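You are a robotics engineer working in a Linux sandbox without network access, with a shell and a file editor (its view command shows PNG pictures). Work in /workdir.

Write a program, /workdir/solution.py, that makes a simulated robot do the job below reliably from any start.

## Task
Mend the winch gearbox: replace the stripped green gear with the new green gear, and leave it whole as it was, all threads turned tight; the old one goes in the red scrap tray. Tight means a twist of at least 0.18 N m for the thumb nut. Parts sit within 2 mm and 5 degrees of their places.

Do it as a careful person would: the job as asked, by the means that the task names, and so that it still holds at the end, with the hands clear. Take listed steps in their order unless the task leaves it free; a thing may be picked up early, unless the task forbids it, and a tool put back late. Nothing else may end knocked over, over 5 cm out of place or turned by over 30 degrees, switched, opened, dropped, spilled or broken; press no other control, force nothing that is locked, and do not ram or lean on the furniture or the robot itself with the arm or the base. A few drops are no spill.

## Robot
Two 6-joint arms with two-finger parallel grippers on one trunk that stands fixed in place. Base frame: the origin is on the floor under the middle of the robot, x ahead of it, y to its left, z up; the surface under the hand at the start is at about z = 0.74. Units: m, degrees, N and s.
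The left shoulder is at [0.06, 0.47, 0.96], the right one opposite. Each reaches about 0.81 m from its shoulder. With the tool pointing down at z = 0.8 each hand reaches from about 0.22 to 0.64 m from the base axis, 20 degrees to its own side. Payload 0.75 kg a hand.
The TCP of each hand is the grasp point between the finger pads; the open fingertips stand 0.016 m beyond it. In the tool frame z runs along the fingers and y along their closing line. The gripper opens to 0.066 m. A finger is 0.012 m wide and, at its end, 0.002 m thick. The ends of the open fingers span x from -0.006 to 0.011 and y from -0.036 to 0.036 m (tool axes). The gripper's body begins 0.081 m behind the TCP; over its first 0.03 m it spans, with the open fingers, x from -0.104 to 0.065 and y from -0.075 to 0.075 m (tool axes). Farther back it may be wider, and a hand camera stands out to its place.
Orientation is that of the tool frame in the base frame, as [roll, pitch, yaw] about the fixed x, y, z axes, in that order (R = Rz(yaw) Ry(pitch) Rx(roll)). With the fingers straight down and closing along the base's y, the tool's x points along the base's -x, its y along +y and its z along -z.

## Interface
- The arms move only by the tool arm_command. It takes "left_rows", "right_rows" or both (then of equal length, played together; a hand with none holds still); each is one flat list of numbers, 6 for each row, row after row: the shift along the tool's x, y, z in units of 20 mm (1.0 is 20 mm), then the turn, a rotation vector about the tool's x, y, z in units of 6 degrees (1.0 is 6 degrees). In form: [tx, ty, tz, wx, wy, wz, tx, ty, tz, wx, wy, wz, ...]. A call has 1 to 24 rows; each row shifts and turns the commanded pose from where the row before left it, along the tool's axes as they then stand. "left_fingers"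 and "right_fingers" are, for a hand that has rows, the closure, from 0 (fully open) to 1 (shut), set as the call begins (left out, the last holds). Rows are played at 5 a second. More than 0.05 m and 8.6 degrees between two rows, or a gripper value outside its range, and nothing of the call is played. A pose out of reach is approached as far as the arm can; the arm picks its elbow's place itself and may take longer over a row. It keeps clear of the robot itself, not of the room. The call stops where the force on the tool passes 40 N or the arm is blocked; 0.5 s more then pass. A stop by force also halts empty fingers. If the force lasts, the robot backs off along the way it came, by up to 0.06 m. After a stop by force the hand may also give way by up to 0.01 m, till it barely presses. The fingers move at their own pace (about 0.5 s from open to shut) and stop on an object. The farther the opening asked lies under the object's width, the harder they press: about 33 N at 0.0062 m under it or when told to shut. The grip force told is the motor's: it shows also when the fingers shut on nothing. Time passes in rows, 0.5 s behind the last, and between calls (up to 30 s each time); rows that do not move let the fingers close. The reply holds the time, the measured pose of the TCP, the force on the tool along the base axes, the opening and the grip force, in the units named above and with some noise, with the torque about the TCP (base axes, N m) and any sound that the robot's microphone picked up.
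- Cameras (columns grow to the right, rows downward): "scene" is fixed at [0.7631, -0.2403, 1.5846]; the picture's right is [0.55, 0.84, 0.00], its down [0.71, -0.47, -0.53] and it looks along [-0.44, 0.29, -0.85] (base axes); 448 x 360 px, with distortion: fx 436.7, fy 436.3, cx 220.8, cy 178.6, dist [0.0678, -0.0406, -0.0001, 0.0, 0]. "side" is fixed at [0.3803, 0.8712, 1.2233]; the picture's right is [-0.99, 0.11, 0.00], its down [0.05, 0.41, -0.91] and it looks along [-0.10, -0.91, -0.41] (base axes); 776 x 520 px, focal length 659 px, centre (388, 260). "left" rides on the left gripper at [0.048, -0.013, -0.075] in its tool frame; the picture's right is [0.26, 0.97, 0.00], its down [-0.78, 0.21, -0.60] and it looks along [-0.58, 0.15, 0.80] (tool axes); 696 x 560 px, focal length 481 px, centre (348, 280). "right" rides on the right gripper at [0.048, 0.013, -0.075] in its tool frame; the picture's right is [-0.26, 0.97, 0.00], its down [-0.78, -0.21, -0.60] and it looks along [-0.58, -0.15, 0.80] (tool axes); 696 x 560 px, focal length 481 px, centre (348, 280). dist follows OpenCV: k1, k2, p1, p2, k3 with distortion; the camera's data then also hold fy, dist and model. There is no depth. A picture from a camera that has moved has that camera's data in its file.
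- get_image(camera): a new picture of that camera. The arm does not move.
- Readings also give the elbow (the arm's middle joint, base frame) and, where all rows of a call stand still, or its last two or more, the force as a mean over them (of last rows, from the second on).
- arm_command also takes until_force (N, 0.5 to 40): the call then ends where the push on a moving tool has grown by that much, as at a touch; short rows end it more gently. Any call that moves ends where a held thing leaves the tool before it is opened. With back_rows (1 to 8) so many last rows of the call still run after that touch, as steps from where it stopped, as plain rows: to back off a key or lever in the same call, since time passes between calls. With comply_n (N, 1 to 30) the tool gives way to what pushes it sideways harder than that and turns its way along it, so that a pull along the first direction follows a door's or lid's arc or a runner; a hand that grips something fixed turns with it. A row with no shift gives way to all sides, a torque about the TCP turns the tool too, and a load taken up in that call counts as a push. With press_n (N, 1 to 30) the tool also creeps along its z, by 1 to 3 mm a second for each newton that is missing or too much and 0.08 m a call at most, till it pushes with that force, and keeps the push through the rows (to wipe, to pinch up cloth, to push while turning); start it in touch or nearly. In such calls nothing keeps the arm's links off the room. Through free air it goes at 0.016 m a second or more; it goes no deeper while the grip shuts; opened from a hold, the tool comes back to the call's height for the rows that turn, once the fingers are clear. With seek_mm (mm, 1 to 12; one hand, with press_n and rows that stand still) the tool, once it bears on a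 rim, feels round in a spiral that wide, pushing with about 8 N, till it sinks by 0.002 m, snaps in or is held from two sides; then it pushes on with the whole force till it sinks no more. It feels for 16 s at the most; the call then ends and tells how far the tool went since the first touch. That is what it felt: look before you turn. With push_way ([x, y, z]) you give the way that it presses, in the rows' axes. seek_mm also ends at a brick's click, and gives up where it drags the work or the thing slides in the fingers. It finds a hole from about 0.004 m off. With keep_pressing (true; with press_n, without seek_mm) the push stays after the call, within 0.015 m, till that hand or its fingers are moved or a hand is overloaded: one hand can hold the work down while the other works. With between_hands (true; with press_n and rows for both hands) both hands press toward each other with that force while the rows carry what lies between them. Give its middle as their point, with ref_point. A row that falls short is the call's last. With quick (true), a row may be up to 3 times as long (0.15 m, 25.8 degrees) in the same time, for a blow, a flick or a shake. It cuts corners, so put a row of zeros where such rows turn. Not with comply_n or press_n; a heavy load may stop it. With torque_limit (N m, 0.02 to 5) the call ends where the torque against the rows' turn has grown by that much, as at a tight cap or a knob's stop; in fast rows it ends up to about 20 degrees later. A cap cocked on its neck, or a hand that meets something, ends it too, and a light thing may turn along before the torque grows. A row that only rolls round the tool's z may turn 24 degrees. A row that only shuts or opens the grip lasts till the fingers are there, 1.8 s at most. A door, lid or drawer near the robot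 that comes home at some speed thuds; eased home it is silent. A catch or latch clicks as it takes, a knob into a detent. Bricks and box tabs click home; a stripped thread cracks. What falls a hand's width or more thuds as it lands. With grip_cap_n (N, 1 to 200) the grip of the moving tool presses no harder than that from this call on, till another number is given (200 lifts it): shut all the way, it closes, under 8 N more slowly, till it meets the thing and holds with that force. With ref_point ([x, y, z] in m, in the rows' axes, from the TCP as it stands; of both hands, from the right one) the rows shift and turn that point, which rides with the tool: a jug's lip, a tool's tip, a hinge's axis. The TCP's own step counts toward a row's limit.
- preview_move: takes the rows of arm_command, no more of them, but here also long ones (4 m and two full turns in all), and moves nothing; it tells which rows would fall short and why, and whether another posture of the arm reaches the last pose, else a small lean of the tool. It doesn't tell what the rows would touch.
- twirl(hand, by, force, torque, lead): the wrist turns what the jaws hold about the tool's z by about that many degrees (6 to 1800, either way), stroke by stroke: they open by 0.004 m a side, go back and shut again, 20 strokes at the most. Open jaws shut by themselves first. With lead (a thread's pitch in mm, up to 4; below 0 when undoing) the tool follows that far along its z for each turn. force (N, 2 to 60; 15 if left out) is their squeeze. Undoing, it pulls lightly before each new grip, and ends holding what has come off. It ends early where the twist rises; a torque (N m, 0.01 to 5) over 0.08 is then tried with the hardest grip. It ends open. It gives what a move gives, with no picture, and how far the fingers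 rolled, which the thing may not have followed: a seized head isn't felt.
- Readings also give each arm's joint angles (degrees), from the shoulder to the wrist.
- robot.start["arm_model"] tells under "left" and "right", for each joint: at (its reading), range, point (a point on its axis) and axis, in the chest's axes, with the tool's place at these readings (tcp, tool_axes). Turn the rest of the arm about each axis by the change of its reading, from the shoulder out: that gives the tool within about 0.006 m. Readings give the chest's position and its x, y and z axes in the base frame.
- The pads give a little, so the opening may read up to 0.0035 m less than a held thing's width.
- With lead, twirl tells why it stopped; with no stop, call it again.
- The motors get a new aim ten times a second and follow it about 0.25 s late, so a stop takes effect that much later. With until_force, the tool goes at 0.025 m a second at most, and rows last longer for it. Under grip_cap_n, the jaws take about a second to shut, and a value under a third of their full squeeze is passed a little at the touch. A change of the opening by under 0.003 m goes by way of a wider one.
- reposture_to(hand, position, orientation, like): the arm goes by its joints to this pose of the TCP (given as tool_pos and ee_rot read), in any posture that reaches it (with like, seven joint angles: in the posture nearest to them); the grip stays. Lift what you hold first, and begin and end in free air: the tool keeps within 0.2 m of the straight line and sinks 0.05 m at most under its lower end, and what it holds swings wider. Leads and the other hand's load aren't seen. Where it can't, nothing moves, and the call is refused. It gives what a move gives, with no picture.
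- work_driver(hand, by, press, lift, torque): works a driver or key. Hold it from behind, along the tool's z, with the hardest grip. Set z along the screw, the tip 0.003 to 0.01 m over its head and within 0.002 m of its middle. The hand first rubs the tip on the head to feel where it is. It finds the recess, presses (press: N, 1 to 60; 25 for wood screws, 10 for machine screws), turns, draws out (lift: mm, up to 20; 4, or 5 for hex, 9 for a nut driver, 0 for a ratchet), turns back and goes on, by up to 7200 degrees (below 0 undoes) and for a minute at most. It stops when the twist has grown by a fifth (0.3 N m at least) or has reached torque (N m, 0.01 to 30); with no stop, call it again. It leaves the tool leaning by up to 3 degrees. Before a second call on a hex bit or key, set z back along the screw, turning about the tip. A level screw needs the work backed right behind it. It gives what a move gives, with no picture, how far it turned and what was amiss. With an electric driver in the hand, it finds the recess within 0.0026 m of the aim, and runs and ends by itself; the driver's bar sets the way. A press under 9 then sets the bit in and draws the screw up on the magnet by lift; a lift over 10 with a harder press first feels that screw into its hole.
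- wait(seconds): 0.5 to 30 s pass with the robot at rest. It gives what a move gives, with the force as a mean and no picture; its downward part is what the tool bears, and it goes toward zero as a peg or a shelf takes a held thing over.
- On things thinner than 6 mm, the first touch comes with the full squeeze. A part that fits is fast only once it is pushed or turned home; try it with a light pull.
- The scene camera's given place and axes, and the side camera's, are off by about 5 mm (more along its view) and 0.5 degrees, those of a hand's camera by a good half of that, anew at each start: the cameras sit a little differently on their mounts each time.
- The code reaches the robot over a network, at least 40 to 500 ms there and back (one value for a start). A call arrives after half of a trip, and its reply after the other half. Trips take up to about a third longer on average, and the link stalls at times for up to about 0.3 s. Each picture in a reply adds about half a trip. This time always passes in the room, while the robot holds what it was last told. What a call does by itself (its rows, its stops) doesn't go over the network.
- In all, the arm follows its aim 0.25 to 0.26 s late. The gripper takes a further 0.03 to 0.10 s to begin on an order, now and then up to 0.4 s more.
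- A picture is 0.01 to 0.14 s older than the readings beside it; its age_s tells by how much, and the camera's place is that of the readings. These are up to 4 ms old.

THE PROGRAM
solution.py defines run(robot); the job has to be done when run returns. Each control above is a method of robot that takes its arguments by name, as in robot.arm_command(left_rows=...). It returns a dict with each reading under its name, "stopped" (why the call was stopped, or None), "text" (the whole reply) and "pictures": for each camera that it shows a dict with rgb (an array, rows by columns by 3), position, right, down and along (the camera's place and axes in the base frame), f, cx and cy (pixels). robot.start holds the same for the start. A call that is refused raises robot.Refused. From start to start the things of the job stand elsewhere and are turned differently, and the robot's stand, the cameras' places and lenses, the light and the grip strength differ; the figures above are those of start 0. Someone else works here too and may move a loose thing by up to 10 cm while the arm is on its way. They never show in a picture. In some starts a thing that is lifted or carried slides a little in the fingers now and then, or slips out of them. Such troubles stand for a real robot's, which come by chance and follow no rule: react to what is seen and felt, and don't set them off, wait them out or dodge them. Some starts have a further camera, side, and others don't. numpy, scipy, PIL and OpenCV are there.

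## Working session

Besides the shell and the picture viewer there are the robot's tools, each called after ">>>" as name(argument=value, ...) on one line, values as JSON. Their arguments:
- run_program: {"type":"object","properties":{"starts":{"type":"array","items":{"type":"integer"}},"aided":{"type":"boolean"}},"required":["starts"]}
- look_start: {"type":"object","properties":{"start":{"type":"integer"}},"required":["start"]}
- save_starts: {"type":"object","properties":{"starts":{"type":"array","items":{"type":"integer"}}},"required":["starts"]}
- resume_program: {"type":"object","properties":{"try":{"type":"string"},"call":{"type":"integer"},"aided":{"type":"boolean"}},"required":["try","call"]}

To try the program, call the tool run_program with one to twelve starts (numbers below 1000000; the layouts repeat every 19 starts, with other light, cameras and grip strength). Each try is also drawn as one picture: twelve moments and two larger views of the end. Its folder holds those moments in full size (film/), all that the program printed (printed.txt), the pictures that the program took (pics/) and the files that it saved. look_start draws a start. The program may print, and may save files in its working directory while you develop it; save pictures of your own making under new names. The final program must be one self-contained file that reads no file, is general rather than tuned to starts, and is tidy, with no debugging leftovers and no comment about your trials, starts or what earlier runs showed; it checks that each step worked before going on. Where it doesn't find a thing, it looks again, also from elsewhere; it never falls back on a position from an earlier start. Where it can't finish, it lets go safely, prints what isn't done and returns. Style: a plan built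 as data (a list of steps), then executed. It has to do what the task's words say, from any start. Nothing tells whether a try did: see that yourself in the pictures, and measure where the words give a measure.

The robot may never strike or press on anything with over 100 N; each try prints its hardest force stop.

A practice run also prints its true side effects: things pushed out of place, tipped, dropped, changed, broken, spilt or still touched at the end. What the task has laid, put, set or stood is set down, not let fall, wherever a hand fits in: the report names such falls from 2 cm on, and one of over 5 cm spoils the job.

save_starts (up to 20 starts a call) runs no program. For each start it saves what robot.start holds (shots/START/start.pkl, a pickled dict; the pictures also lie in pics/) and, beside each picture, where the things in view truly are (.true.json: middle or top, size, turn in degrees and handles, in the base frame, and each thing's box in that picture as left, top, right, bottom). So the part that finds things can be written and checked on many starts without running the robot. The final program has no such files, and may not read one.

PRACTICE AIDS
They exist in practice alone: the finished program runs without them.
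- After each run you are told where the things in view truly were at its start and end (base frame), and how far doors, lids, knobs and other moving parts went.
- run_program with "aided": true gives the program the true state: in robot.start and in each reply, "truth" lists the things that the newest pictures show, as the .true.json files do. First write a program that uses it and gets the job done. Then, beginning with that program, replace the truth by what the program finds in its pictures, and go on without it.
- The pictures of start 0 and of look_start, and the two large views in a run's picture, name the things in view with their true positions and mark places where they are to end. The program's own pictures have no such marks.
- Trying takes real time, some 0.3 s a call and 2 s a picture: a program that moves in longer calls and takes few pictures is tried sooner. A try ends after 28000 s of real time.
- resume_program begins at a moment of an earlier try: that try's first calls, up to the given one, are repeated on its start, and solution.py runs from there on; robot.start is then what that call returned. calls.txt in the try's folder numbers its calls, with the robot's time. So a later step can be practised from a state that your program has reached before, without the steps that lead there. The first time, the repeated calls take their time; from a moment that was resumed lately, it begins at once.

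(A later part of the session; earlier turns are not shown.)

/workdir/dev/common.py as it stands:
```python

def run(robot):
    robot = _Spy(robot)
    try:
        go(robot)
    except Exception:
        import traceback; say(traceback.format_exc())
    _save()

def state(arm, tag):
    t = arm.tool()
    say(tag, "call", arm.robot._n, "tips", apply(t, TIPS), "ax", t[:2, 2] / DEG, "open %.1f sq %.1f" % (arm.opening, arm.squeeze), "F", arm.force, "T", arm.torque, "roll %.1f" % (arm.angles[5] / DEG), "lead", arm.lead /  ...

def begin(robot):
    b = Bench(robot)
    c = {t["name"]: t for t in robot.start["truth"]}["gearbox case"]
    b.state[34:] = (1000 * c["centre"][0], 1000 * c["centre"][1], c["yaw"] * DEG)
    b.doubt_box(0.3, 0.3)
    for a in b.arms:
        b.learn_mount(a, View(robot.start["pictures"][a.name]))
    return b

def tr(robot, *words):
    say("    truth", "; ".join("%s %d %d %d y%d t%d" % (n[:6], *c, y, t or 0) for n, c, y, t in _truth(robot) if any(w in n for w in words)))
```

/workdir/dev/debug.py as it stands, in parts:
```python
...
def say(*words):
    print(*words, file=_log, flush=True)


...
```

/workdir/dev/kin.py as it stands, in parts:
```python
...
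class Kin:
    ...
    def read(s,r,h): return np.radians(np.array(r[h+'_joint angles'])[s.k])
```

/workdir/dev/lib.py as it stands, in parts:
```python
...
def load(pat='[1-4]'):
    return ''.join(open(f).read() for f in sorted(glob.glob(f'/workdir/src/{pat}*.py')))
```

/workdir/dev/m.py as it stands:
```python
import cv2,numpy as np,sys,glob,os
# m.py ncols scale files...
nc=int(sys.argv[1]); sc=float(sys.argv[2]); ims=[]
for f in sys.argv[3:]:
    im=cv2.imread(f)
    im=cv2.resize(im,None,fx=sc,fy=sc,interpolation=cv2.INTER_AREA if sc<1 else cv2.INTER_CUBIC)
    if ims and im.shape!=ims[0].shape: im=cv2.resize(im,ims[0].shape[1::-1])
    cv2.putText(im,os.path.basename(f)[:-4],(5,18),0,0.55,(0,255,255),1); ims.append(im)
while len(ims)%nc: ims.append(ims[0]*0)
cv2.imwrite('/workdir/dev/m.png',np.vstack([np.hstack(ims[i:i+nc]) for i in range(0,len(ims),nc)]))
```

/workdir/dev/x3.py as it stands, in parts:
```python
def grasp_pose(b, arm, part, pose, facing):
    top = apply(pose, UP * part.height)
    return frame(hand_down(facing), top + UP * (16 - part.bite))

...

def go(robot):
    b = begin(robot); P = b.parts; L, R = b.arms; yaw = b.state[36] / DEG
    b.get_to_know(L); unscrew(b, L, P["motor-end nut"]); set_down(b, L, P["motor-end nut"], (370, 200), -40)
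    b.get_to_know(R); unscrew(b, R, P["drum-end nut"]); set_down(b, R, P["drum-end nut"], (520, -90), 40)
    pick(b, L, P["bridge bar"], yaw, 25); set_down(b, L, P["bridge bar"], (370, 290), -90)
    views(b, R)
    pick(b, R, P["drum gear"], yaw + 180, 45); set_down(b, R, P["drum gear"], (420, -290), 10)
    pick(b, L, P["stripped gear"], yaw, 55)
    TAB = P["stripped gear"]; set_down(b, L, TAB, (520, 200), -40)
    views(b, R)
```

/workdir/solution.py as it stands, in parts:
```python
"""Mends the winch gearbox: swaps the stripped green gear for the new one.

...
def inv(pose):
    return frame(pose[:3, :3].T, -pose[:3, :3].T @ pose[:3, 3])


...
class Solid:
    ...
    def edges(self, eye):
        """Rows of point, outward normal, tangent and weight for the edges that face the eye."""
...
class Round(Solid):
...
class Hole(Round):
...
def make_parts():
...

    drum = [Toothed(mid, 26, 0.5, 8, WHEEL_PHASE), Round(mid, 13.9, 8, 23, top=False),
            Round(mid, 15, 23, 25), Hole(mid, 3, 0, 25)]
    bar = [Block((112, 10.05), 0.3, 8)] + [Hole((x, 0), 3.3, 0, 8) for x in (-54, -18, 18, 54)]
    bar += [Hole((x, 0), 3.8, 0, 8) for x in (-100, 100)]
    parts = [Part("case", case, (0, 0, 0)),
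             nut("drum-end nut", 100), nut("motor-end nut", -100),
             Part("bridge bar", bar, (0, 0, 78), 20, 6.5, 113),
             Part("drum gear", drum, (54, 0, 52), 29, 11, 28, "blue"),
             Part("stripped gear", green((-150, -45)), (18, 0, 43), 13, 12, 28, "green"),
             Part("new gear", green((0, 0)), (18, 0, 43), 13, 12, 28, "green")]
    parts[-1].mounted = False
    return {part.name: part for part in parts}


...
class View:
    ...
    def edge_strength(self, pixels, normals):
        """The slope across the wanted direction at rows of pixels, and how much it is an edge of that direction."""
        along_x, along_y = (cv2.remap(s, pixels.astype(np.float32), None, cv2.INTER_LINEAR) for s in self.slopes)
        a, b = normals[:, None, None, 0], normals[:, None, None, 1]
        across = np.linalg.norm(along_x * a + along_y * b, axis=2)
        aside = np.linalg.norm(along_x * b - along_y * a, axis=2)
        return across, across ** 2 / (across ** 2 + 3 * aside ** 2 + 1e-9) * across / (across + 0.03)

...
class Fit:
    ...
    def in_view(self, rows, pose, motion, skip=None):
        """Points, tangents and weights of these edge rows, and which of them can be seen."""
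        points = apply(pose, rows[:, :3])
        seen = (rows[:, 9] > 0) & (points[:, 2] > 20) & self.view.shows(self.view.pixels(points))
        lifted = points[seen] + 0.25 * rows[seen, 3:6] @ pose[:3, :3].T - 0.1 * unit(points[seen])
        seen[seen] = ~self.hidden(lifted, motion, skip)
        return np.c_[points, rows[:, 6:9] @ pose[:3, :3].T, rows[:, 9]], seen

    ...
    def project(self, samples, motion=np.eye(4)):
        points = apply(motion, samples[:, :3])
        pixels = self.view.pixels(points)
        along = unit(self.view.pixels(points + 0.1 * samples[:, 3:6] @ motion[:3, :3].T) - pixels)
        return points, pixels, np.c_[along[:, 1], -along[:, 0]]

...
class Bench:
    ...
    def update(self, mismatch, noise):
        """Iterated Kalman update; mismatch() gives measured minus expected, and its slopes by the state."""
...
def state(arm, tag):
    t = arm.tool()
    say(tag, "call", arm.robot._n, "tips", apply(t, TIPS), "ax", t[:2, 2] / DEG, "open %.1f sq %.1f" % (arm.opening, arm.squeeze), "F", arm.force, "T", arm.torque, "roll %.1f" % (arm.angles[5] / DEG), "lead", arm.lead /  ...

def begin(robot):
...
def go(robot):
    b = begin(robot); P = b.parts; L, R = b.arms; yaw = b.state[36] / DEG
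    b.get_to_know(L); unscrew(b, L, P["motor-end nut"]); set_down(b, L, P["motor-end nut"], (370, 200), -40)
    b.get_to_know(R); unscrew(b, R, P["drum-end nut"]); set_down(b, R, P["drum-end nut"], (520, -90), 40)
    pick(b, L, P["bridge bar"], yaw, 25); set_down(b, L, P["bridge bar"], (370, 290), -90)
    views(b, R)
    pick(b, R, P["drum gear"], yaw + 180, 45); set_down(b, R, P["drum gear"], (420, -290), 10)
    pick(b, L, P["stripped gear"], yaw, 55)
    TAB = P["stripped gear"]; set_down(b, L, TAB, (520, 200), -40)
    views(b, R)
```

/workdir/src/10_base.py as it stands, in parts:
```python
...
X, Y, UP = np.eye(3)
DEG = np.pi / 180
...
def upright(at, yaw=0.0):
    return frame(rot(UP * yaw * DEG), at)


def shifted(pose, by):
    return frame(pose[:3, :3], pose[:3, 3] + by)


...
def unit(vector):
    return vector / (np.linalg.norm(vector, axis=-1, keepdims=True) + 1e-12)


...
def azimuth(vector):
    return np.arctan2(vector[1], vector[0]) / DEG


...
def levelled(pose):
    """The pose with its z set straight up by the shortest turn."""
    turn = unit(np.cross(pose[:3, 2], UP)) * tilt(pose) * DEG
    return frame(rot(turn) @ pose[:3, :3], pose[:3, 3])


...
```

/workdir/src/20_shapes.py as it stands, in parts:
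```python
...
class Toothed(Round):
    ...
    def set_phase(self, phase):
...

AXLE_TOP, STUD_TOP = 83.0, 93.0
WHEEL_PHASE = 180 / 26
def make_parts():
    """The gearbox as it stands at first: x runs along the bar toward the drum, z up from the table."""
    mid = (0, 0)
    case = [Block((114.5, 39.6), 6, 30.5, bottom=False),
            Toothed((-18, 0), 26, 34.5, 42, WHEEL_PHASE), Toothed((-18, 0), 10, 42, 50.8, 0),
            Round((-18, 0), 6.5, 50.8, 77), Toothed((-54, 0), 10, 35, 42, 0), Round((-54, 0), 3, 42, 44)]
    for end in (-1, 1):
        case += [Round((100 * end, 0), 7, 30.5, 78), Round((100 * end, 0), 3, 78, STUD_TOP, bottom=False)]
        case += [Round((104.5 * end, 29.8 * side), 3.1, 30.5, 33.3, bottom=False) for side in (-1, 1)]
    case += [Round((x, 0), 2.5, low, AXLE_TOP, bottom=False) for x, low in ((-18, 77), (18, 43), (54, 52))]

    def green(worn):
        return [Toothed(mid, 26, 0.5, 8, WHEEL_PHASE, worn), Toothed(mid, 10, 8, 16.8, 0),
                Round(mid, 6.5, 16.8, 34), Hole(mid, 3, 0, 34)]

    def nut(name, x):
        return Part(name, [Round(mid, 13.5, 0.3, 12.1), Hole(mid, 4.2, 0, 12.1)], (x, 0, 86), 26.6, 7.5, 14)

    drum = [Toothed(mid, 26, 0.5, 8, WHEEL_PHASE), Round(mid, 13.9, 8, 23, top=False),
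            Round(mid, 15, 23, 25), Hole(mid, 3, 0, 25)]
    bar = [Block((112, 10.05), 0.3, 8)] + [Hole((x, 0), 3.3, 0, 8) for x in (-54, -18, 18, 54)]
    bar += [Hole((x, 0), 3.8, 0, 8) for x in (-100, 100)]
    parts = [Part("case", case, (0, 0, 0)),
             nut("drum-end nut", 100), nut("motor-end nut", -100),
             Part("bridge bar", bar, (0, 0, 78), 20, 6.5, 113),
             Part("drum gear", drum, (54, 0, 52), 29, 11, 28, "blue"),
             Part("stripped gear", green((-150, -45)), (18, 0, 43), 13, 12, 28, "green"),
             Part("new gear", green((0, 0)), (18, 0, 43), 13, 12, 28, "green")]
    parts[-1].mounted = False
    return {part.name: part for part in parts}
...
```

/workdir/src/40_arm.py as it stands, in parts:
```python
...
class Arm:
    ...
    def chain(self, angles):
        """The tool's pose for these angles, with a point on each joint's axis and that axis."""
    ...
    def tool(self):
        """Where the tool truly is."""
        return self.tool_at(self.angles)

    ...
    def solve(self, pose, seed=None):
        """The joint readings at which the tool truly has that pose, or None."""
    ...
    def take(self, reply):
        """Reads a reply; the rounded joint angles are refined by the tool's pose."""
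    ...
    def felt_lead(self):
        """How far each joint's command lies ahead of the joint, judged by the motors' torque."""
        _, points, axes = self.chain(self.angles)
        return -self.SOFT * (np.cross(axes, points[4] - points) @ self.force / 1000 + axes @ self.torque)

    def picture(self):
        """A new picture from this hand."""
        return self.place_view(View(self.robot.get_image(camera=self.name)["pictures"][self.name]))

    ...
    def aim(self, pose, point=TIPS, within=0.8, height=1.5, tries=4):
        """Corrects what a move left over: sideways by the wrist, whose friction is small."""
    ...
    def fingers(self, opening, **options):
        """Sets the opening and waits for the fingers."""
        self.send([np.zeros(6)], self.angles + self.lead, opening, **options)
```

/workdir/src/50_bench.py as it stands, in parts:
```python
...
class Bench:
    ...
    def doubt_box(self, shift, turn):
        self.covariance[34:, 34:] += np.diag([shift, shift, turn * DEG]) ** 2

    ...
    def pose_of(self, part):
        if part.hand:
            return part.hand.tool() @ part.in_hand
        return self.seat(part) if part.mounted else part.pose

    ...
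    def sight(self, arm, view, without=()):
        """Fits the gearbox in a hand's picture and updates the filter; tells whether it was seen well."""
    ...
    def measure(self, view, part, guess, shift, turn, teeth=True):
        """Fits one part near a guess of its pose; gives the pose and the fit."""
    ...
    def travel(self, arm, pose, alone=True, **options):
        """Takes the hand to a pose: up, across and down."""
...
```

View /workdir/dev/m.png

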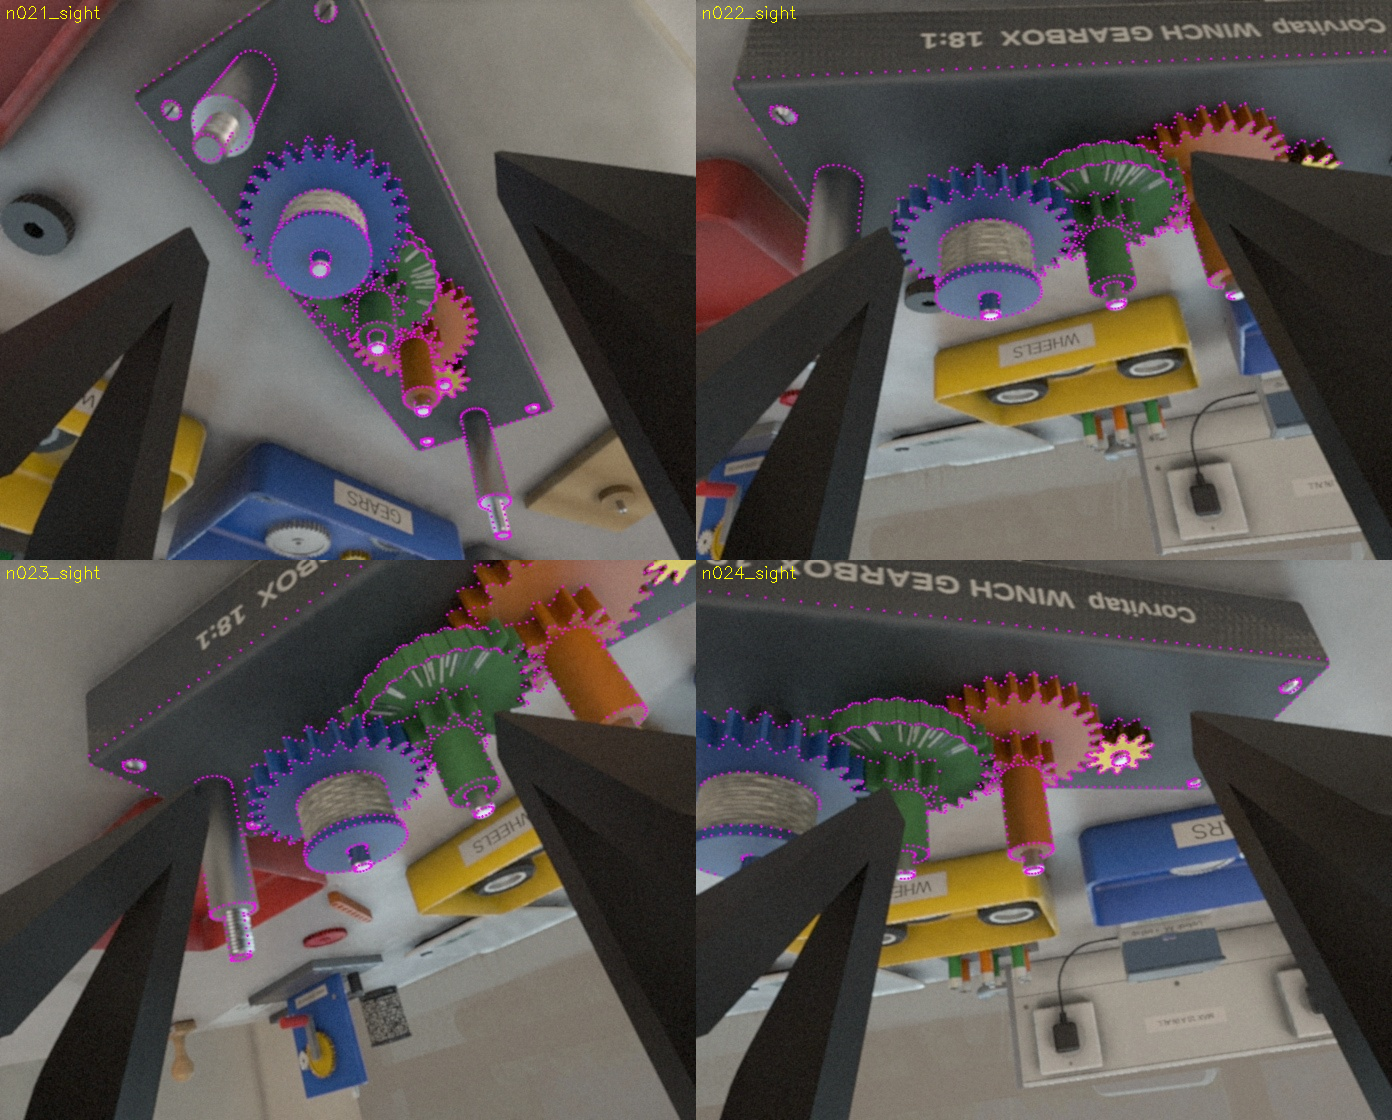

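```bash
cd /workdir && cat dev/crop.py dev/draw.py; python3 dev/m.py 2 1.0 runs/011_start0/n03[3-6]*.jpg; ls runs/011_start0/pics/*.png | tr '\n' ' '
```

```text
import cv2,numpy as np,sys
# crop.py ncols  file x0 y0 w h scale ...
a=sys.argv[2:]; nc=int(sys.argv[1]); ims=[]
for i in range(0,len(a),6):
    im=cv2.imread(a[i]); x,y,w,h=map(int,a[i+1:i+5]); s=float(a[i+5])
    im=im[y:y+h,x:x+w]; im=(255*(im/255.)**0.75).astype(np.uint8)
    ims.append(cv2.resize(im,None,fx=s,fy=s,interpolation=cv2.INTER_CUBIC))
H=max(i.shape[0] for i in ims);W=max(i.shape[1] for i in ims)
ims=[cv2.copyMakeBorder(i,0,H-i.shape[0],0,W-i.shape[1],0) for i in ims]
while len(ims)%nc: ims.append(ims[0]*0)
cv2.imwrite('/workdir/dev/m.png',np.vstack([np.hstack(ims[i:i+nc]) for i in range(0,len(ims),nc)]))
def draw_fit(view, fit, name=None, scale=1.0, motion=None):
    im=cv2.resize((255*(view.rgb[...,::-1]/255.)**0.75).astype(np.uint8),None,fx=scale,fy=scale,interpolation=cv2.INTER_CUBIC)
    s=fit.samples(fit.motion if motion is None else motion)
    for p in view.pixels(s[:,:3]):
        cv2.circle(im,tuple(np.round(((p+0.5)*scale-0.5)*8).astype(int)),6,(255,0,255),-1,cv2.LINE_AA,3)
    cv2.putText(im,f'{fit.score:.2f} {fit.count}',(5,im.shape[0]-8),0,0.6,(0,255,255),1)
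    if name: cv2.imwrite(name,im)
    return im
runs/011_start0/pics/000_left.png runs/011_start0/pics/000_right.png runs/011_start0/pics/000_scene.png runs/011_start0/pics/000_side.png runs/011_start0/pics/004_left.png runs/011_start0/pics/007_left.png runs/011_start0/pics/011_left.png runs/011_start0/pics/014_left.png runs/011_start0/pics/018_left.png runs/011_start0/pics/063_left.png runs/011_start0/pics/071_left.png runs/011_start0/pics/075_right.png runs/011_start0/pics/077_right.png runs/011_start0/pics/081_right.png runs/011_start0/pics/083_right.png runs/011_start0/pics/087_right.png runs/011_start0/pics/133_right.png runs/011_start0/pics/140_right.png runs/011_start0/pics/144_left.png runs/011_start0/pics/151_left.png runs/011_start0/pics/154_left.png runs/011_start0/pics/160_left.png runs/011_start0/pics/164_right.png runs/011_start0/pics/166_right.png runs/011_start0/pics/168_right.png runs/011_start0/pics/170_right.png runs/011_start0/pics/173_right.png runs/011_start0/pics/178_right.png runs/011_start0/pics/181_right.png runs/011_start0/pics/188_right.png runs/011_start0/pics/191_left.png runs/011_start0/pics/199_left.png runs/011_start0/pics/202_left.png runs/011_start0/pics/208_left.png runs/011_start0/pics/211_right.png runs/011_start0/pics/213_right.png runs/011_start0/pics/216_right.png runs/011_start0/pics/218_right.png 
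```

View /workdir/dev/m.png

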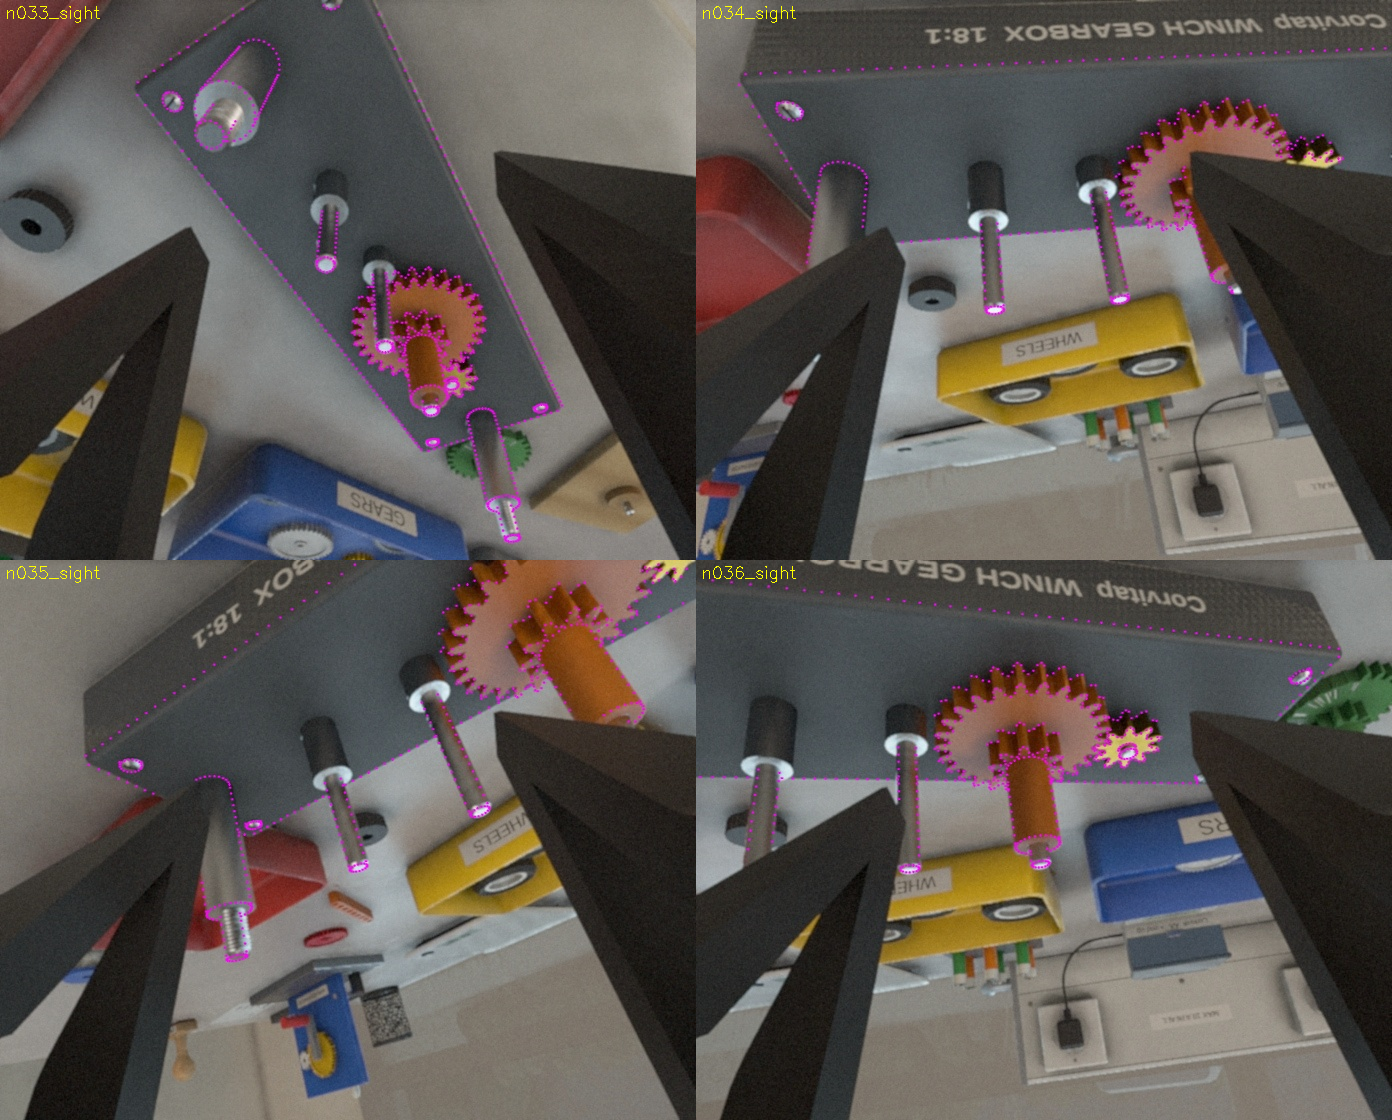

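```bash
cd /workdir && python3 dev/crop.py 3 runs/011_start0/pics/213_right.png 240 140 220 190 3 runs/011_start0/pics/216_right.png 180 280 130 140 4.2 runs/011_start0/pics/211_right.png 170 30 130 140 4.2  runs/011_start0/pics/216_right.png 280 80 220 240 2.4 runs/011_start0/pics/140_right.png 200 150 300 260 2.2 runs/011_start0/pics/160_left.png 150 100 400 380 1.5
```

```text
(no output)
```

View /workdir/dev/m.png

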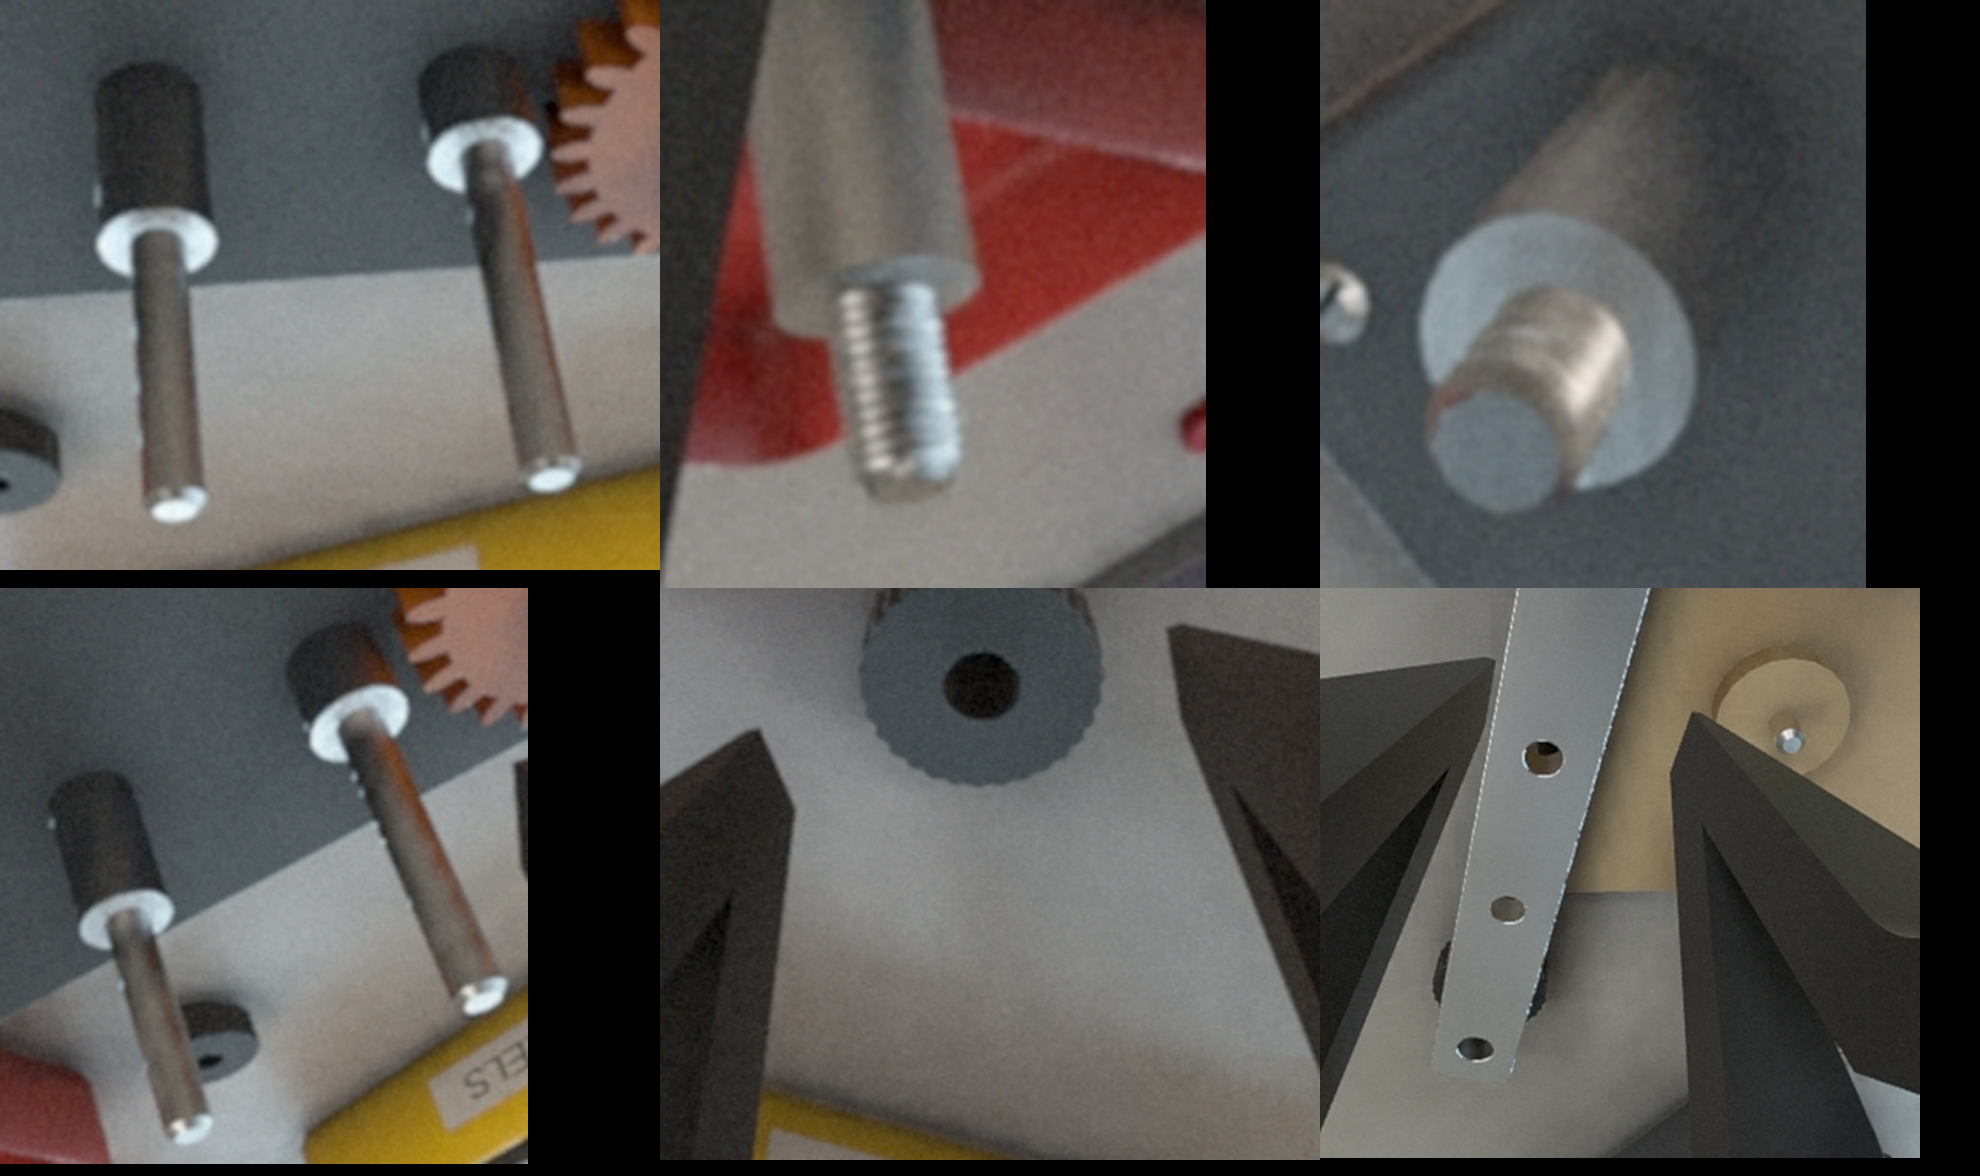

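```bash
cd /workdir && cat > dev/replay.py <<'EOF'
"""offline replay: replay(run, source) -> namespace, notes"""
import pickle, os, sys, cv2, copy, numpy as np
class End(BaseException): pass
def replay(run, source=None, upto=100000, keep=True):
    os.makedirs('/tmp/replay', exist_ok=True); os.chdir('/tmp/replay')
    src = open(source or f'/workdir/runs/{run}/solution.py').read()
    ns = {}
    exec(compile(src, 'sol', 'exec'), ns)
    ns['_REPLAY'] = (run, upto)
    notes = []
    old = ns['note']
    def note(what, view=None, fit=None, six=None, *a, **k):
        old(what, view, fit, six, *a, **k)
        if keep and fit is not None:
            f = copy.copy(fit); f.group = [(copy.copy(p), q) for p, q in fit.group]
            for p, _ in f.group: p.solids = copy.deepcopy(p.solids); p.hand = None
            f.view = copy.copy(view); f.view.field = None; f.view.smooth = None; f.view.tones = None
            notes.append((ns['_count'][0], what, f))
    ns['note'] = note
    class Fake:
        start = None
        Refused = KeyError
        def __getattr__(self, name): raise End()
    try: ns['run'](Fake())
    except End: pass
    return ns, notes
EOF
cat > dev/g1.py <<'EOF'
import sys; sys.path.insert(0,'/workdir/dev')
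from replay import *
ns,notes=replay('011_start0'); globals().update({k:v for k,v in ns.items() if not k.startswith('__')})
sights=[f for n,w,f in notes if w=='sight' and n in (21,22,23,24,25,29,33,34,35,36)]
bare=[f for n,w,f in notes if w=='sight' and n in (33,34,35,36)]
def score(fits,solids,which):
    tot=[];
    for f in fits:
        pose=f.motion@f.group[0][1]
        g=copy.copy(f); part=copy.copy(f.group[0][0]); part.solids=[s for s in part.solids if not (isinstance(s,Round) and not s.teeth and s.size in (2.5,3) )]+solids; g.group=[(part,f.group[0][1])]+f.group[1:]
        for s in solids:
            rows=s.edges(inv(pose)[:3,3]); n=len(s.points)
            rows={'top':rows[:n],'bottom':rows[n:2*n],'flank':rows[2*n:]}[which]
            if not len(rows): continue
            smp,seen=g.in_view(rows,pose,f.motion)
            if not seen.any(): continue
            _,px,nn=g.project(smp[seen]); sl,cl=f.view.edge_strength(px[:,None],nn); tot+=list(np.sqrt(sl[:,0])*cl[:,0])
    return np.mean(tot) if tot else 0
def scan(name,fits,make,which,A,B):
    S=np.array([[score(fits,make(a,b),which) for b in B] for a in A]); i,j=np.unravel_index(S.argmax(),S.shape)
    print(name,which,'best',A[i],B[j],S.max()); print('  ',S[:,j]/S.max()); print('  ',S[i]/S.max())
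ar=np.arange
scan('stud',sights,lambda r,z:[Round((e,0),r,78,z) for e in (100,-100)],'flank',ar(3,4.6,.15),[92])
scan('stud',sights,lambda r,z:[Round((e,0),r,78,z) for e in (100,-100)],'top',ar(2.5,4.6,.2),ar(91,95,.3))
scan('pillar',sights,lambda r,z:[Round((e,0),r,30.5,z) for e in (100,-100)],'top',ar(6.4,7.7,.2),ar(76.5,79.5,.3))
scan('axle',bare,lambda r,z:[Round((e,0),r,52,z) for e in (18,54)],'flank',ar(2,3.3,.1),[82])
scan('axle',sights,lambda r,z:[Round((e,0),r,52,z) for e in (18,54,-18)],'top',ar(1.4,3.0,.2),ar(81.5,85,.3))
scan('spacer g',bare,lambda r,z:[Round((18,0),r,30.5,z)],'top',ar(5,7,.2),ar(41,45,.3))
scan('spacer b',bare,lambda r,z:[Round((54,0),r,30.5,z)],'top',ar(5,7,.2),ar(50,54,.3))
def holes(fits,r,xs,z):
    tot=[]
    for f in fits:
        pose=f.motion@f.group[0][1]
        for x in xs:
            s=Hole((x,0),r,0,z); rows=s.edges(inv(pose)[:3,3])[:len(s.points)]
            smp,seen=f.in_view(rows,pose,f.motion)
            if not seen.any(): continue
            _,px,nn=f.project(smp[seen]); sl,cl=f.view.edge_strength(px[:,None],nn); tot+=list(np.sqrt(sl[:,0])*cl[:,0])
    return np.mean(tot) if tot else 0
for key,xs,z in (('bar',(-54,-18,18,54),8),('bar',(-100,100),8),('nut',(0,),12.1),('drum gear',(0,),25),('stripped',(0,),34)):
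    fits=[f for n,w,f in notes if w.startswith('measure') and key in w]
    A=ar(2,5.2,.15); S=np.array([holes(fits,r,xs,z) for r in A]); print(key,xs,A[S.argmax()],S/S.max())
EOF
time OMP_NUM_THREADS=1 python3 dev/g1.py
```

```text
stud flank best 3.4499999999999997 92 0.162207957378301
   [0.88 0.95 0.99 1.   0.98 0.94 0.92 0.92 0.93 0.93 0.9 ]
   [1.]
stud top best 3.1000000000000005 93.39999999999998 0.13049979739128806
   [0.88 0.92 0.98 1.   0.98 0.9  0.79 0.67 0.56 0.47 0.41]
   [0.45 0.41 0.44 0.55 0.6  0.67 0.82 0.99 1.   0.84 0.63 0.46 0.35 0.3 ]
pillar top best 7.600000000000001 78.29999999999998 0.14551709611887473
   [0.32 0.46 0.63 0.8  0.92 0.99 1.  ]
   [0.44 0.51 0.64 0.79 0.89 0.99 1.   0.91 0.78 0.64]
axle flank best 2.7000000000000006 82 0.2847607017415751
   [0.4  0.47 0.58 0.72 0.83 0.92 0.98 1.   0.99 0.96 0.91 0.83 0.74]
   [1.]
axle top best 2.1999999999999997 83.59999999999998 0.2595987777529073
   [0.63 0.78 0.9  0.98 1.   0.97 0.91 0.83]
   [0.57 0.56 0.46 0.38 0.44 0.66 0.9  1.   0.92 0.75 0.6  0.51]
spacer g top best 6.400000000000001 43.699999999999974 0.42287799213040944
   [0.12 0.22 0.36 0.54 0.7  0.85 0.95 1.   0.97 0.86]
   [0.15 0.17 0.21 0.27 0.39 0.55 0.74 0.9  0.99 1.   0.92 0.77 0.61 0.45]
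spacer b top best 6.200000000000001 52.39999999999998 0.3565635914315431
   [0.16 0.25 0.4  0.59 0.78 0.93 1.   1.   0.91 0.76]
   [0.14 0.16 0.21 0.29 0.43 0.62 0.8  0.95 1.   0.94 0.8  0.61 0.45 0.32]
bar (-54, -18, 18, 54) 3.349999999999999 [0.1  0.09 0.1  0.14 0.21 0.34 0.53 0.75 0.93 1.   0.9  0.68 0.51 0.41 0.33 0.23 0.15 0.11 0.08 0.06 0.05 0.04]
bar (-100, 100) 3.949999999999999 [0.05 0.05 0.05 0.08 0.13 0.19 0.29 0.38 0.48 0.59 0.72 0.85 0.96 1.   0.98 0.92 0.8  0.64 0.46 0.35 0.34 0.31]
nut (0,) 4.249999999999998 [0.1  0.09 0.09 0.09 0.1  0.11 0.12 0.14 0.18 0.23 0.31 0.47 0.67 0.85 0.96 1.   0.93 0.76 0.58 0.42 0.3  0.24]
drum gear (0,) 3.0499999999999994 [0.09 0.09 0.16 0.3  0.57 0.82 0.97 1.   0.92 0.75 0.56 0.4  0.26 0.16 0.09 0.06 0.04 0.03 0.02 0.02 0.02 0.02]
stripped (0,) 3.1999999999999993 [0.09 0.08 0.14 0.27 0.42 0.61 0.8  0.95 1.   0.93 0.75 0.51 0.29 0.17 0.1  0.06 0.04 0.04 0.03 0.03 0.03 0.03]
real	0m19.459s
user	0m18.469s
sys	0m0.695s
```

```bash
cd /workdir && python3 - <<'EOF'
import re
p='src/20_shapes.py'; s=open(p).read()
s=s.replace("AXLE_TOP, STUD_TOP = 83.0, 93.0","AXLE_TOP, STUD_TOP = 83.4, 93.3")
s=s.replace("""        case += [Round((100 * end, 0), 7, 30.5, 78), Round((100 * end, 0), 3, 78, STUD_TOP, bottom=False)]
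""","""        case += [Round((100 * end, 0), 7.5, 30.5, 78.2)] + pin(100 * end, 3.5, 78.2, STUD_TOP)
""")
s=s.replace("""    case += [Round((x, 0), 2.5, low, AXLE_TOP, bottom=False) for x, low in ((-18, 77), (18, 43), (54, 52))]
""","""    for x, shoulder in ((18, 43.4), (54, 52.3)):
        case += [Round((x, 0), 6.2, 30.5, shoulder)] + pin(x, 2.6, shoulder, AXLE_TOP)
    case += pin(-18, 2.6, 77, AXLE_TOP)
""")
s=s.replace("""    mid = (0, 0)
    case =""","""    mid = (0, 0)

    def pin(x, radius, low, high):
        return [Round((x, 0), radius, low, high - 0.8, top=False, bottom=False),
                Round((x, 0), radius - 0.5, high - 0.8, high, bottom=False)]

    case =""")
s=s.replace("Hole(mid, 3, 0, 34)","Hole(mid, 3.1, 0, 34)").replace("Hole(mid, 3, 0, 25)","Hole(mid, 3.1, 0, 25)").replace("Hole((x, 0), 3.8, 0, 8)","Hole((x, 0), 3.95, 0, 8)")
open(p,'w').write(s)
EOF
cat >> dev/debug.py <<'EOF'


def _plain(b):
    def flat(o, skip):
        return {k: copy.deepcopy(v) for k, v in vars(o).items() if k not in skip}
    return dict(bench=flat(b, ("robot", "arms", "parts", "slots")),
                arms=[dict(flat(a, ("robot", "values", "holding")), holding=a.holding and a.holding.name) for a in b.arms],
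                parts={n: dict({k: v for k, v in flat(p, ("solids", "hand")).items() if k not in ("seat", "width", "bite", "radius", "height", "colour", "name")}, hand=p.hand and p.hand.name, phases=[s.phase for s in p.solids if s.teeth]) for n, p in b.parts.items()})


def _restore(b, data):
    for k, v in data["bench"].items():
        if k == "state":
            b.state[:] = v
        else:
            setattr(b, k, v)
    arms = {a.name: a for a in b.arms}
    for a, d in zip(b.arms, data["arms"]):
        vars(a).update(d)
        a.holding = b.parts.get(d["holding"])
    for n, d in data["parts"].items():
        p = b.parts[n]
        vars(p).update({k: v for k, v in d.items() if k != "phases"})
        p.hand = arms.get(d["hand"])
        for s, phase in zip([s for s in p.solids if s.teeth], d["phases"]):
            s.set_phase(phase)


_RESUME = None


def checkpoint(b, tag=""):
    n = b.robot._n
    _pickle.dump((_plain(b), b.robot.start), open("ck%03d.pkl" % n, "wb"))
    say("CHECKPOINT", n, tag)


def resume(robot, make):
    data, start = _pickle.load(open("/workdir/runs/%s/ck%03d.pkl" % _RESUME, "rb"))
    robot.start, robot._n = start, _RESUME[1]
    b = make(robot)
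    _restore(b, data)
    return b
EOF
cat > dev/build.sh <<'EOF'
#!/bin/bash
# [R=run,call] build.sh experiment.py
cd /workdir; cat src/[1-9]*.py dev/debug.py "$@" > solution.py
if [ -n "$R" ]; then echo "_RESUME = ('${R%,*}', ${R#*,})" >> solution.py; fi
python3 -m py_compile solution.py && rm -rf __pycache__
EOF
cat > dev/g2.py <<'EOF'
import sys; sys.path.insert(0,'/workdir/dev')
from replay import *
src=open('/workdir/runs/011_start0/solution.py').read().replace("b = begin(robot);","b = begin(robot); globals()['B'] = b;")
d=open('/workdir/dev/debug.py').read(); src+=d[d.index('def _plain'):]
open('/tmp/s.py','w').write(src)
ns,notes=replay('011_start0','/tmp/s.py',keep=False)
os.chdir('/workdir/runs/011_start0'); ns['checkpoint'](ns['B']); print(ns['B'].robot._n)
EOF
OMP_NUM_THREADS=1 python3 dev/g2.py; tail -5 runs/011_start0/calls.txt | cut -c1-200
```

```text
181
177 378.1 s get_image
178 380.9 s arm_command
179 381.1 s get_image
180 384.9 s arm_command
181 385.1 s get_image
```

```bash
cd /workdir && python3 - <<'EOF'
s=open('dev/x3.py').read()
open('dev/proto.py','w').write(s[:s.index('def go(robot)')])
EOF
cat > dev/x4.py <<'EOF'

def rel(b, arm, part):
    p = inv(b.box) @ b.pose_of(part)
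    return "rel %s tilt %s yaw %.1f" % (p[:3, 3] - part.seat, p[:2, 2] / DEG, azimuth(p[:3, 0]))

def hover(b, arm, part, height, off=(0, 0)):
    now = inv(b.box) @ b.pose_of(part)
    return b.box @ upright(part.seat * (1, 1, 0) + (*off, height), azimuth(now[:3, 0])) @ inv(part.in_hand)

def down_way(arm):
    t = arm.tool(); q = arm.solve(shifted(t, -UP * 10), arm.angles)
    a, c = arm.chain(arm.angles)[0], arm.chain(q)[0]
    return [float(v) for v in unit(a[:3, :3].T @ (c[:3, 3] - a[:3, 3]))]

def remeasure(b, arm, part):
    v = arm.picture(); b.doubt_box(1.5, 0.7); b.sight(arm, v)
    pose, fit = b.measure(v, part, b.pose_of(part), 1.0, 2)
    part.in_hand = inv(arm.tool()) @ pose
    say("   in hand", part.in_hand[:3, 3], part.in_hand[:3, 2] / DEG, "box", b.state[34:36], b.state[36] / DEG, rel(b, arm, part))

def go(robot):
    b = resume(robot, Bench); P = b.parts; L, R = b.arms; yaw = b.state[36] / DEG
    g = P["stripped gear"]; arm = L
    b.travel(arm, shifted(grasp_pose(b, arm, g, g.pose, -40), UP * 30), opening=30)
    v = arm.picture(); g.pose, fit = b.measure(v, g, g.pose, 2, 1)
    goal = grasp_pose(b, arm, g, levelled(g.pose), -40); arm.go(goal, pace=10); arm.aim(goal); arm.fingers(0); state(arm, "shut")
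    g.in_hand = inv(arm.tool()) @ g.pose; g.hand = arm; arm.holding = g
    goal = b.box @ upright(g.seat * (1, 1, 0) + UP * 100, 0) @ inv(g.in_hand)
    b.travel(arm, goal); remeasure(b, arm, g); checkpoint(b, "gear above")
    for off, press in (((0, 0), 6), ((2, 0), 6), ((0, 2.5), 6), ((-2, -2), 4)):
        say("== trial", off, press)
        arm.go(hover(b, arm, g, AXLE_TOP + 12, off), pace=8); remeasure(b, arm, g)
        goal = hover(b, arm, g, AXLE_TOP + 2, off); arm.go(goal, pace=4); arm.aim(goal, g.in_hand[:3, 3]); state(arm, "hover"); say(rel(b, arm, g))
        t0 = robot.last["clock"]
        arm.take(robot.arm_command(left_rows=[0.0] * 12, press_n=press, seek_mm=5, push_way=down_way(arm))); arm.lead = arm.felt_lead()
        say(robot.last["text"][:600].split("\n")[:3], robot.last["clock"] - t0); state(arm, "sought"); say(rel(b, arm, g))
        remeasure(b, arm, g); tr(robot, "case", "stripp")
        arm.go(hover(b, arm, g, AXLE_TOP + 16), pace=4); state(arm, "out")
EOF
R=011_start0,181 dev/build.sh dev/common.py dev/proto.py dev/x4.py
```

```text
(no output)
```

>>> resume_program(try="011_start0", call=181, aided=true)

```text
start 0: the program ran to its end; ended at 514 s after 45 calls; force stops 1, the hardest at 40 N; side effects: none; picture: runs/012_start0/film.png
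truly, at the start (base frame, m): gearbox case middle [0.437, 0.046, 0.786], turned -113.0 degrees; orange gear middle [0.444, 0.063, 0.795], turned -113.0 degrees; green gear middle [0.413, 0.346, 0.764], turned -134.0 degrees; blue drum gear middle [0.416, -0.004, 0.804], turned -113.0 degrees; bridge bar middle [0.437, 0.046, 0.822], turned -113.0 degrees; thumb nut middle [0.475, 0.138, 0.832], turned -113.0 degrees; thumb nut middle [0.398, -0.046, 0.832], turned -113.0 degrees; stripped green gear middle [0.432, 0.028, 0.8], turned -113.0 degrees; winch scrap top [0.438, -0.162, 0.744], turned -102.0 degrees; red scrap tray middle [0.438, -0.162, 0.755], turned -102.0 degrees; peg board middle [0.446, 0.295, 0.752], turned -75.0 degrees; model wheel middle [0.644, -0.05, 0.755], turned -58.0 degrees; nine-hole beam middle [0.61, -0.21, 0.745], turned -28.0 degrees; wheels tray middle [0.67, -0.05, 0.76], turned -90.0 degrees; thirty-six-tooth gear middle [0.63, 0.111, 0.747], turned -78.0 degrees; twenty-four-tooth gear middle [0.63, 0.17, 0.747], turned -50.0 degrees
truly, at the end (base frame, m): gearbox case middle [0.432, 0.047, 0.786], turned -114.0 degrees; orange gear middle [0.44, 0.064, 0.795], turned -114.0 degrees; green gear middle [0.413, 0.347, 0.764], turned -134.0 degrees; blue drum gear middle [0.417, -0.288, 0.752], turned -170.0 degrees; bridge bar middle [0.37, 0.286, 0.755], turned -90.0 degrees; thumb nut middle [0.37, 0.197, 0.747], turned 95.0 degrees; thumb nut middle [0.518, -0.089, 0.747], turned 84.0 degrees; stripped green gear middle [0.545, 0.187, 0.757], turned -39.0 degrees; winch scrap top [0.438, -0.162, 0.744], turned -102.0 degrees; red scrap tray middle [0.438, -0.162, 0.755], turned -102.0 degrees; thirty-six-tooth gear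 middle [0.63, 0.111, 0.747], turned -78.0 degrees; model wheel middle [0.644, -0.05, 0.755], turned -58.0 degrees; twenty-four-tooth gear middle [0.63, 0.17, 0.747], turned -50.0 degrees; wheels tray middle [0.67, -0.05, 0.76], turned -90.0 degrees; model wheel middle [0.696, 0.01, 0.755], turned -52.0 degrees; peg board middle [0.448, 0.294, 0.752], turned -75.0 degrees
truly, parts that move: top drawer slides from 0 (shut) to 380 (open) mm: 0 at the start, 0 to 0 on the way, 0 at the end; generator crank turns from 0 (shut) to 360 (open) degrees: -0 at the start, -0 to -0 on the way, -0 at the end
```

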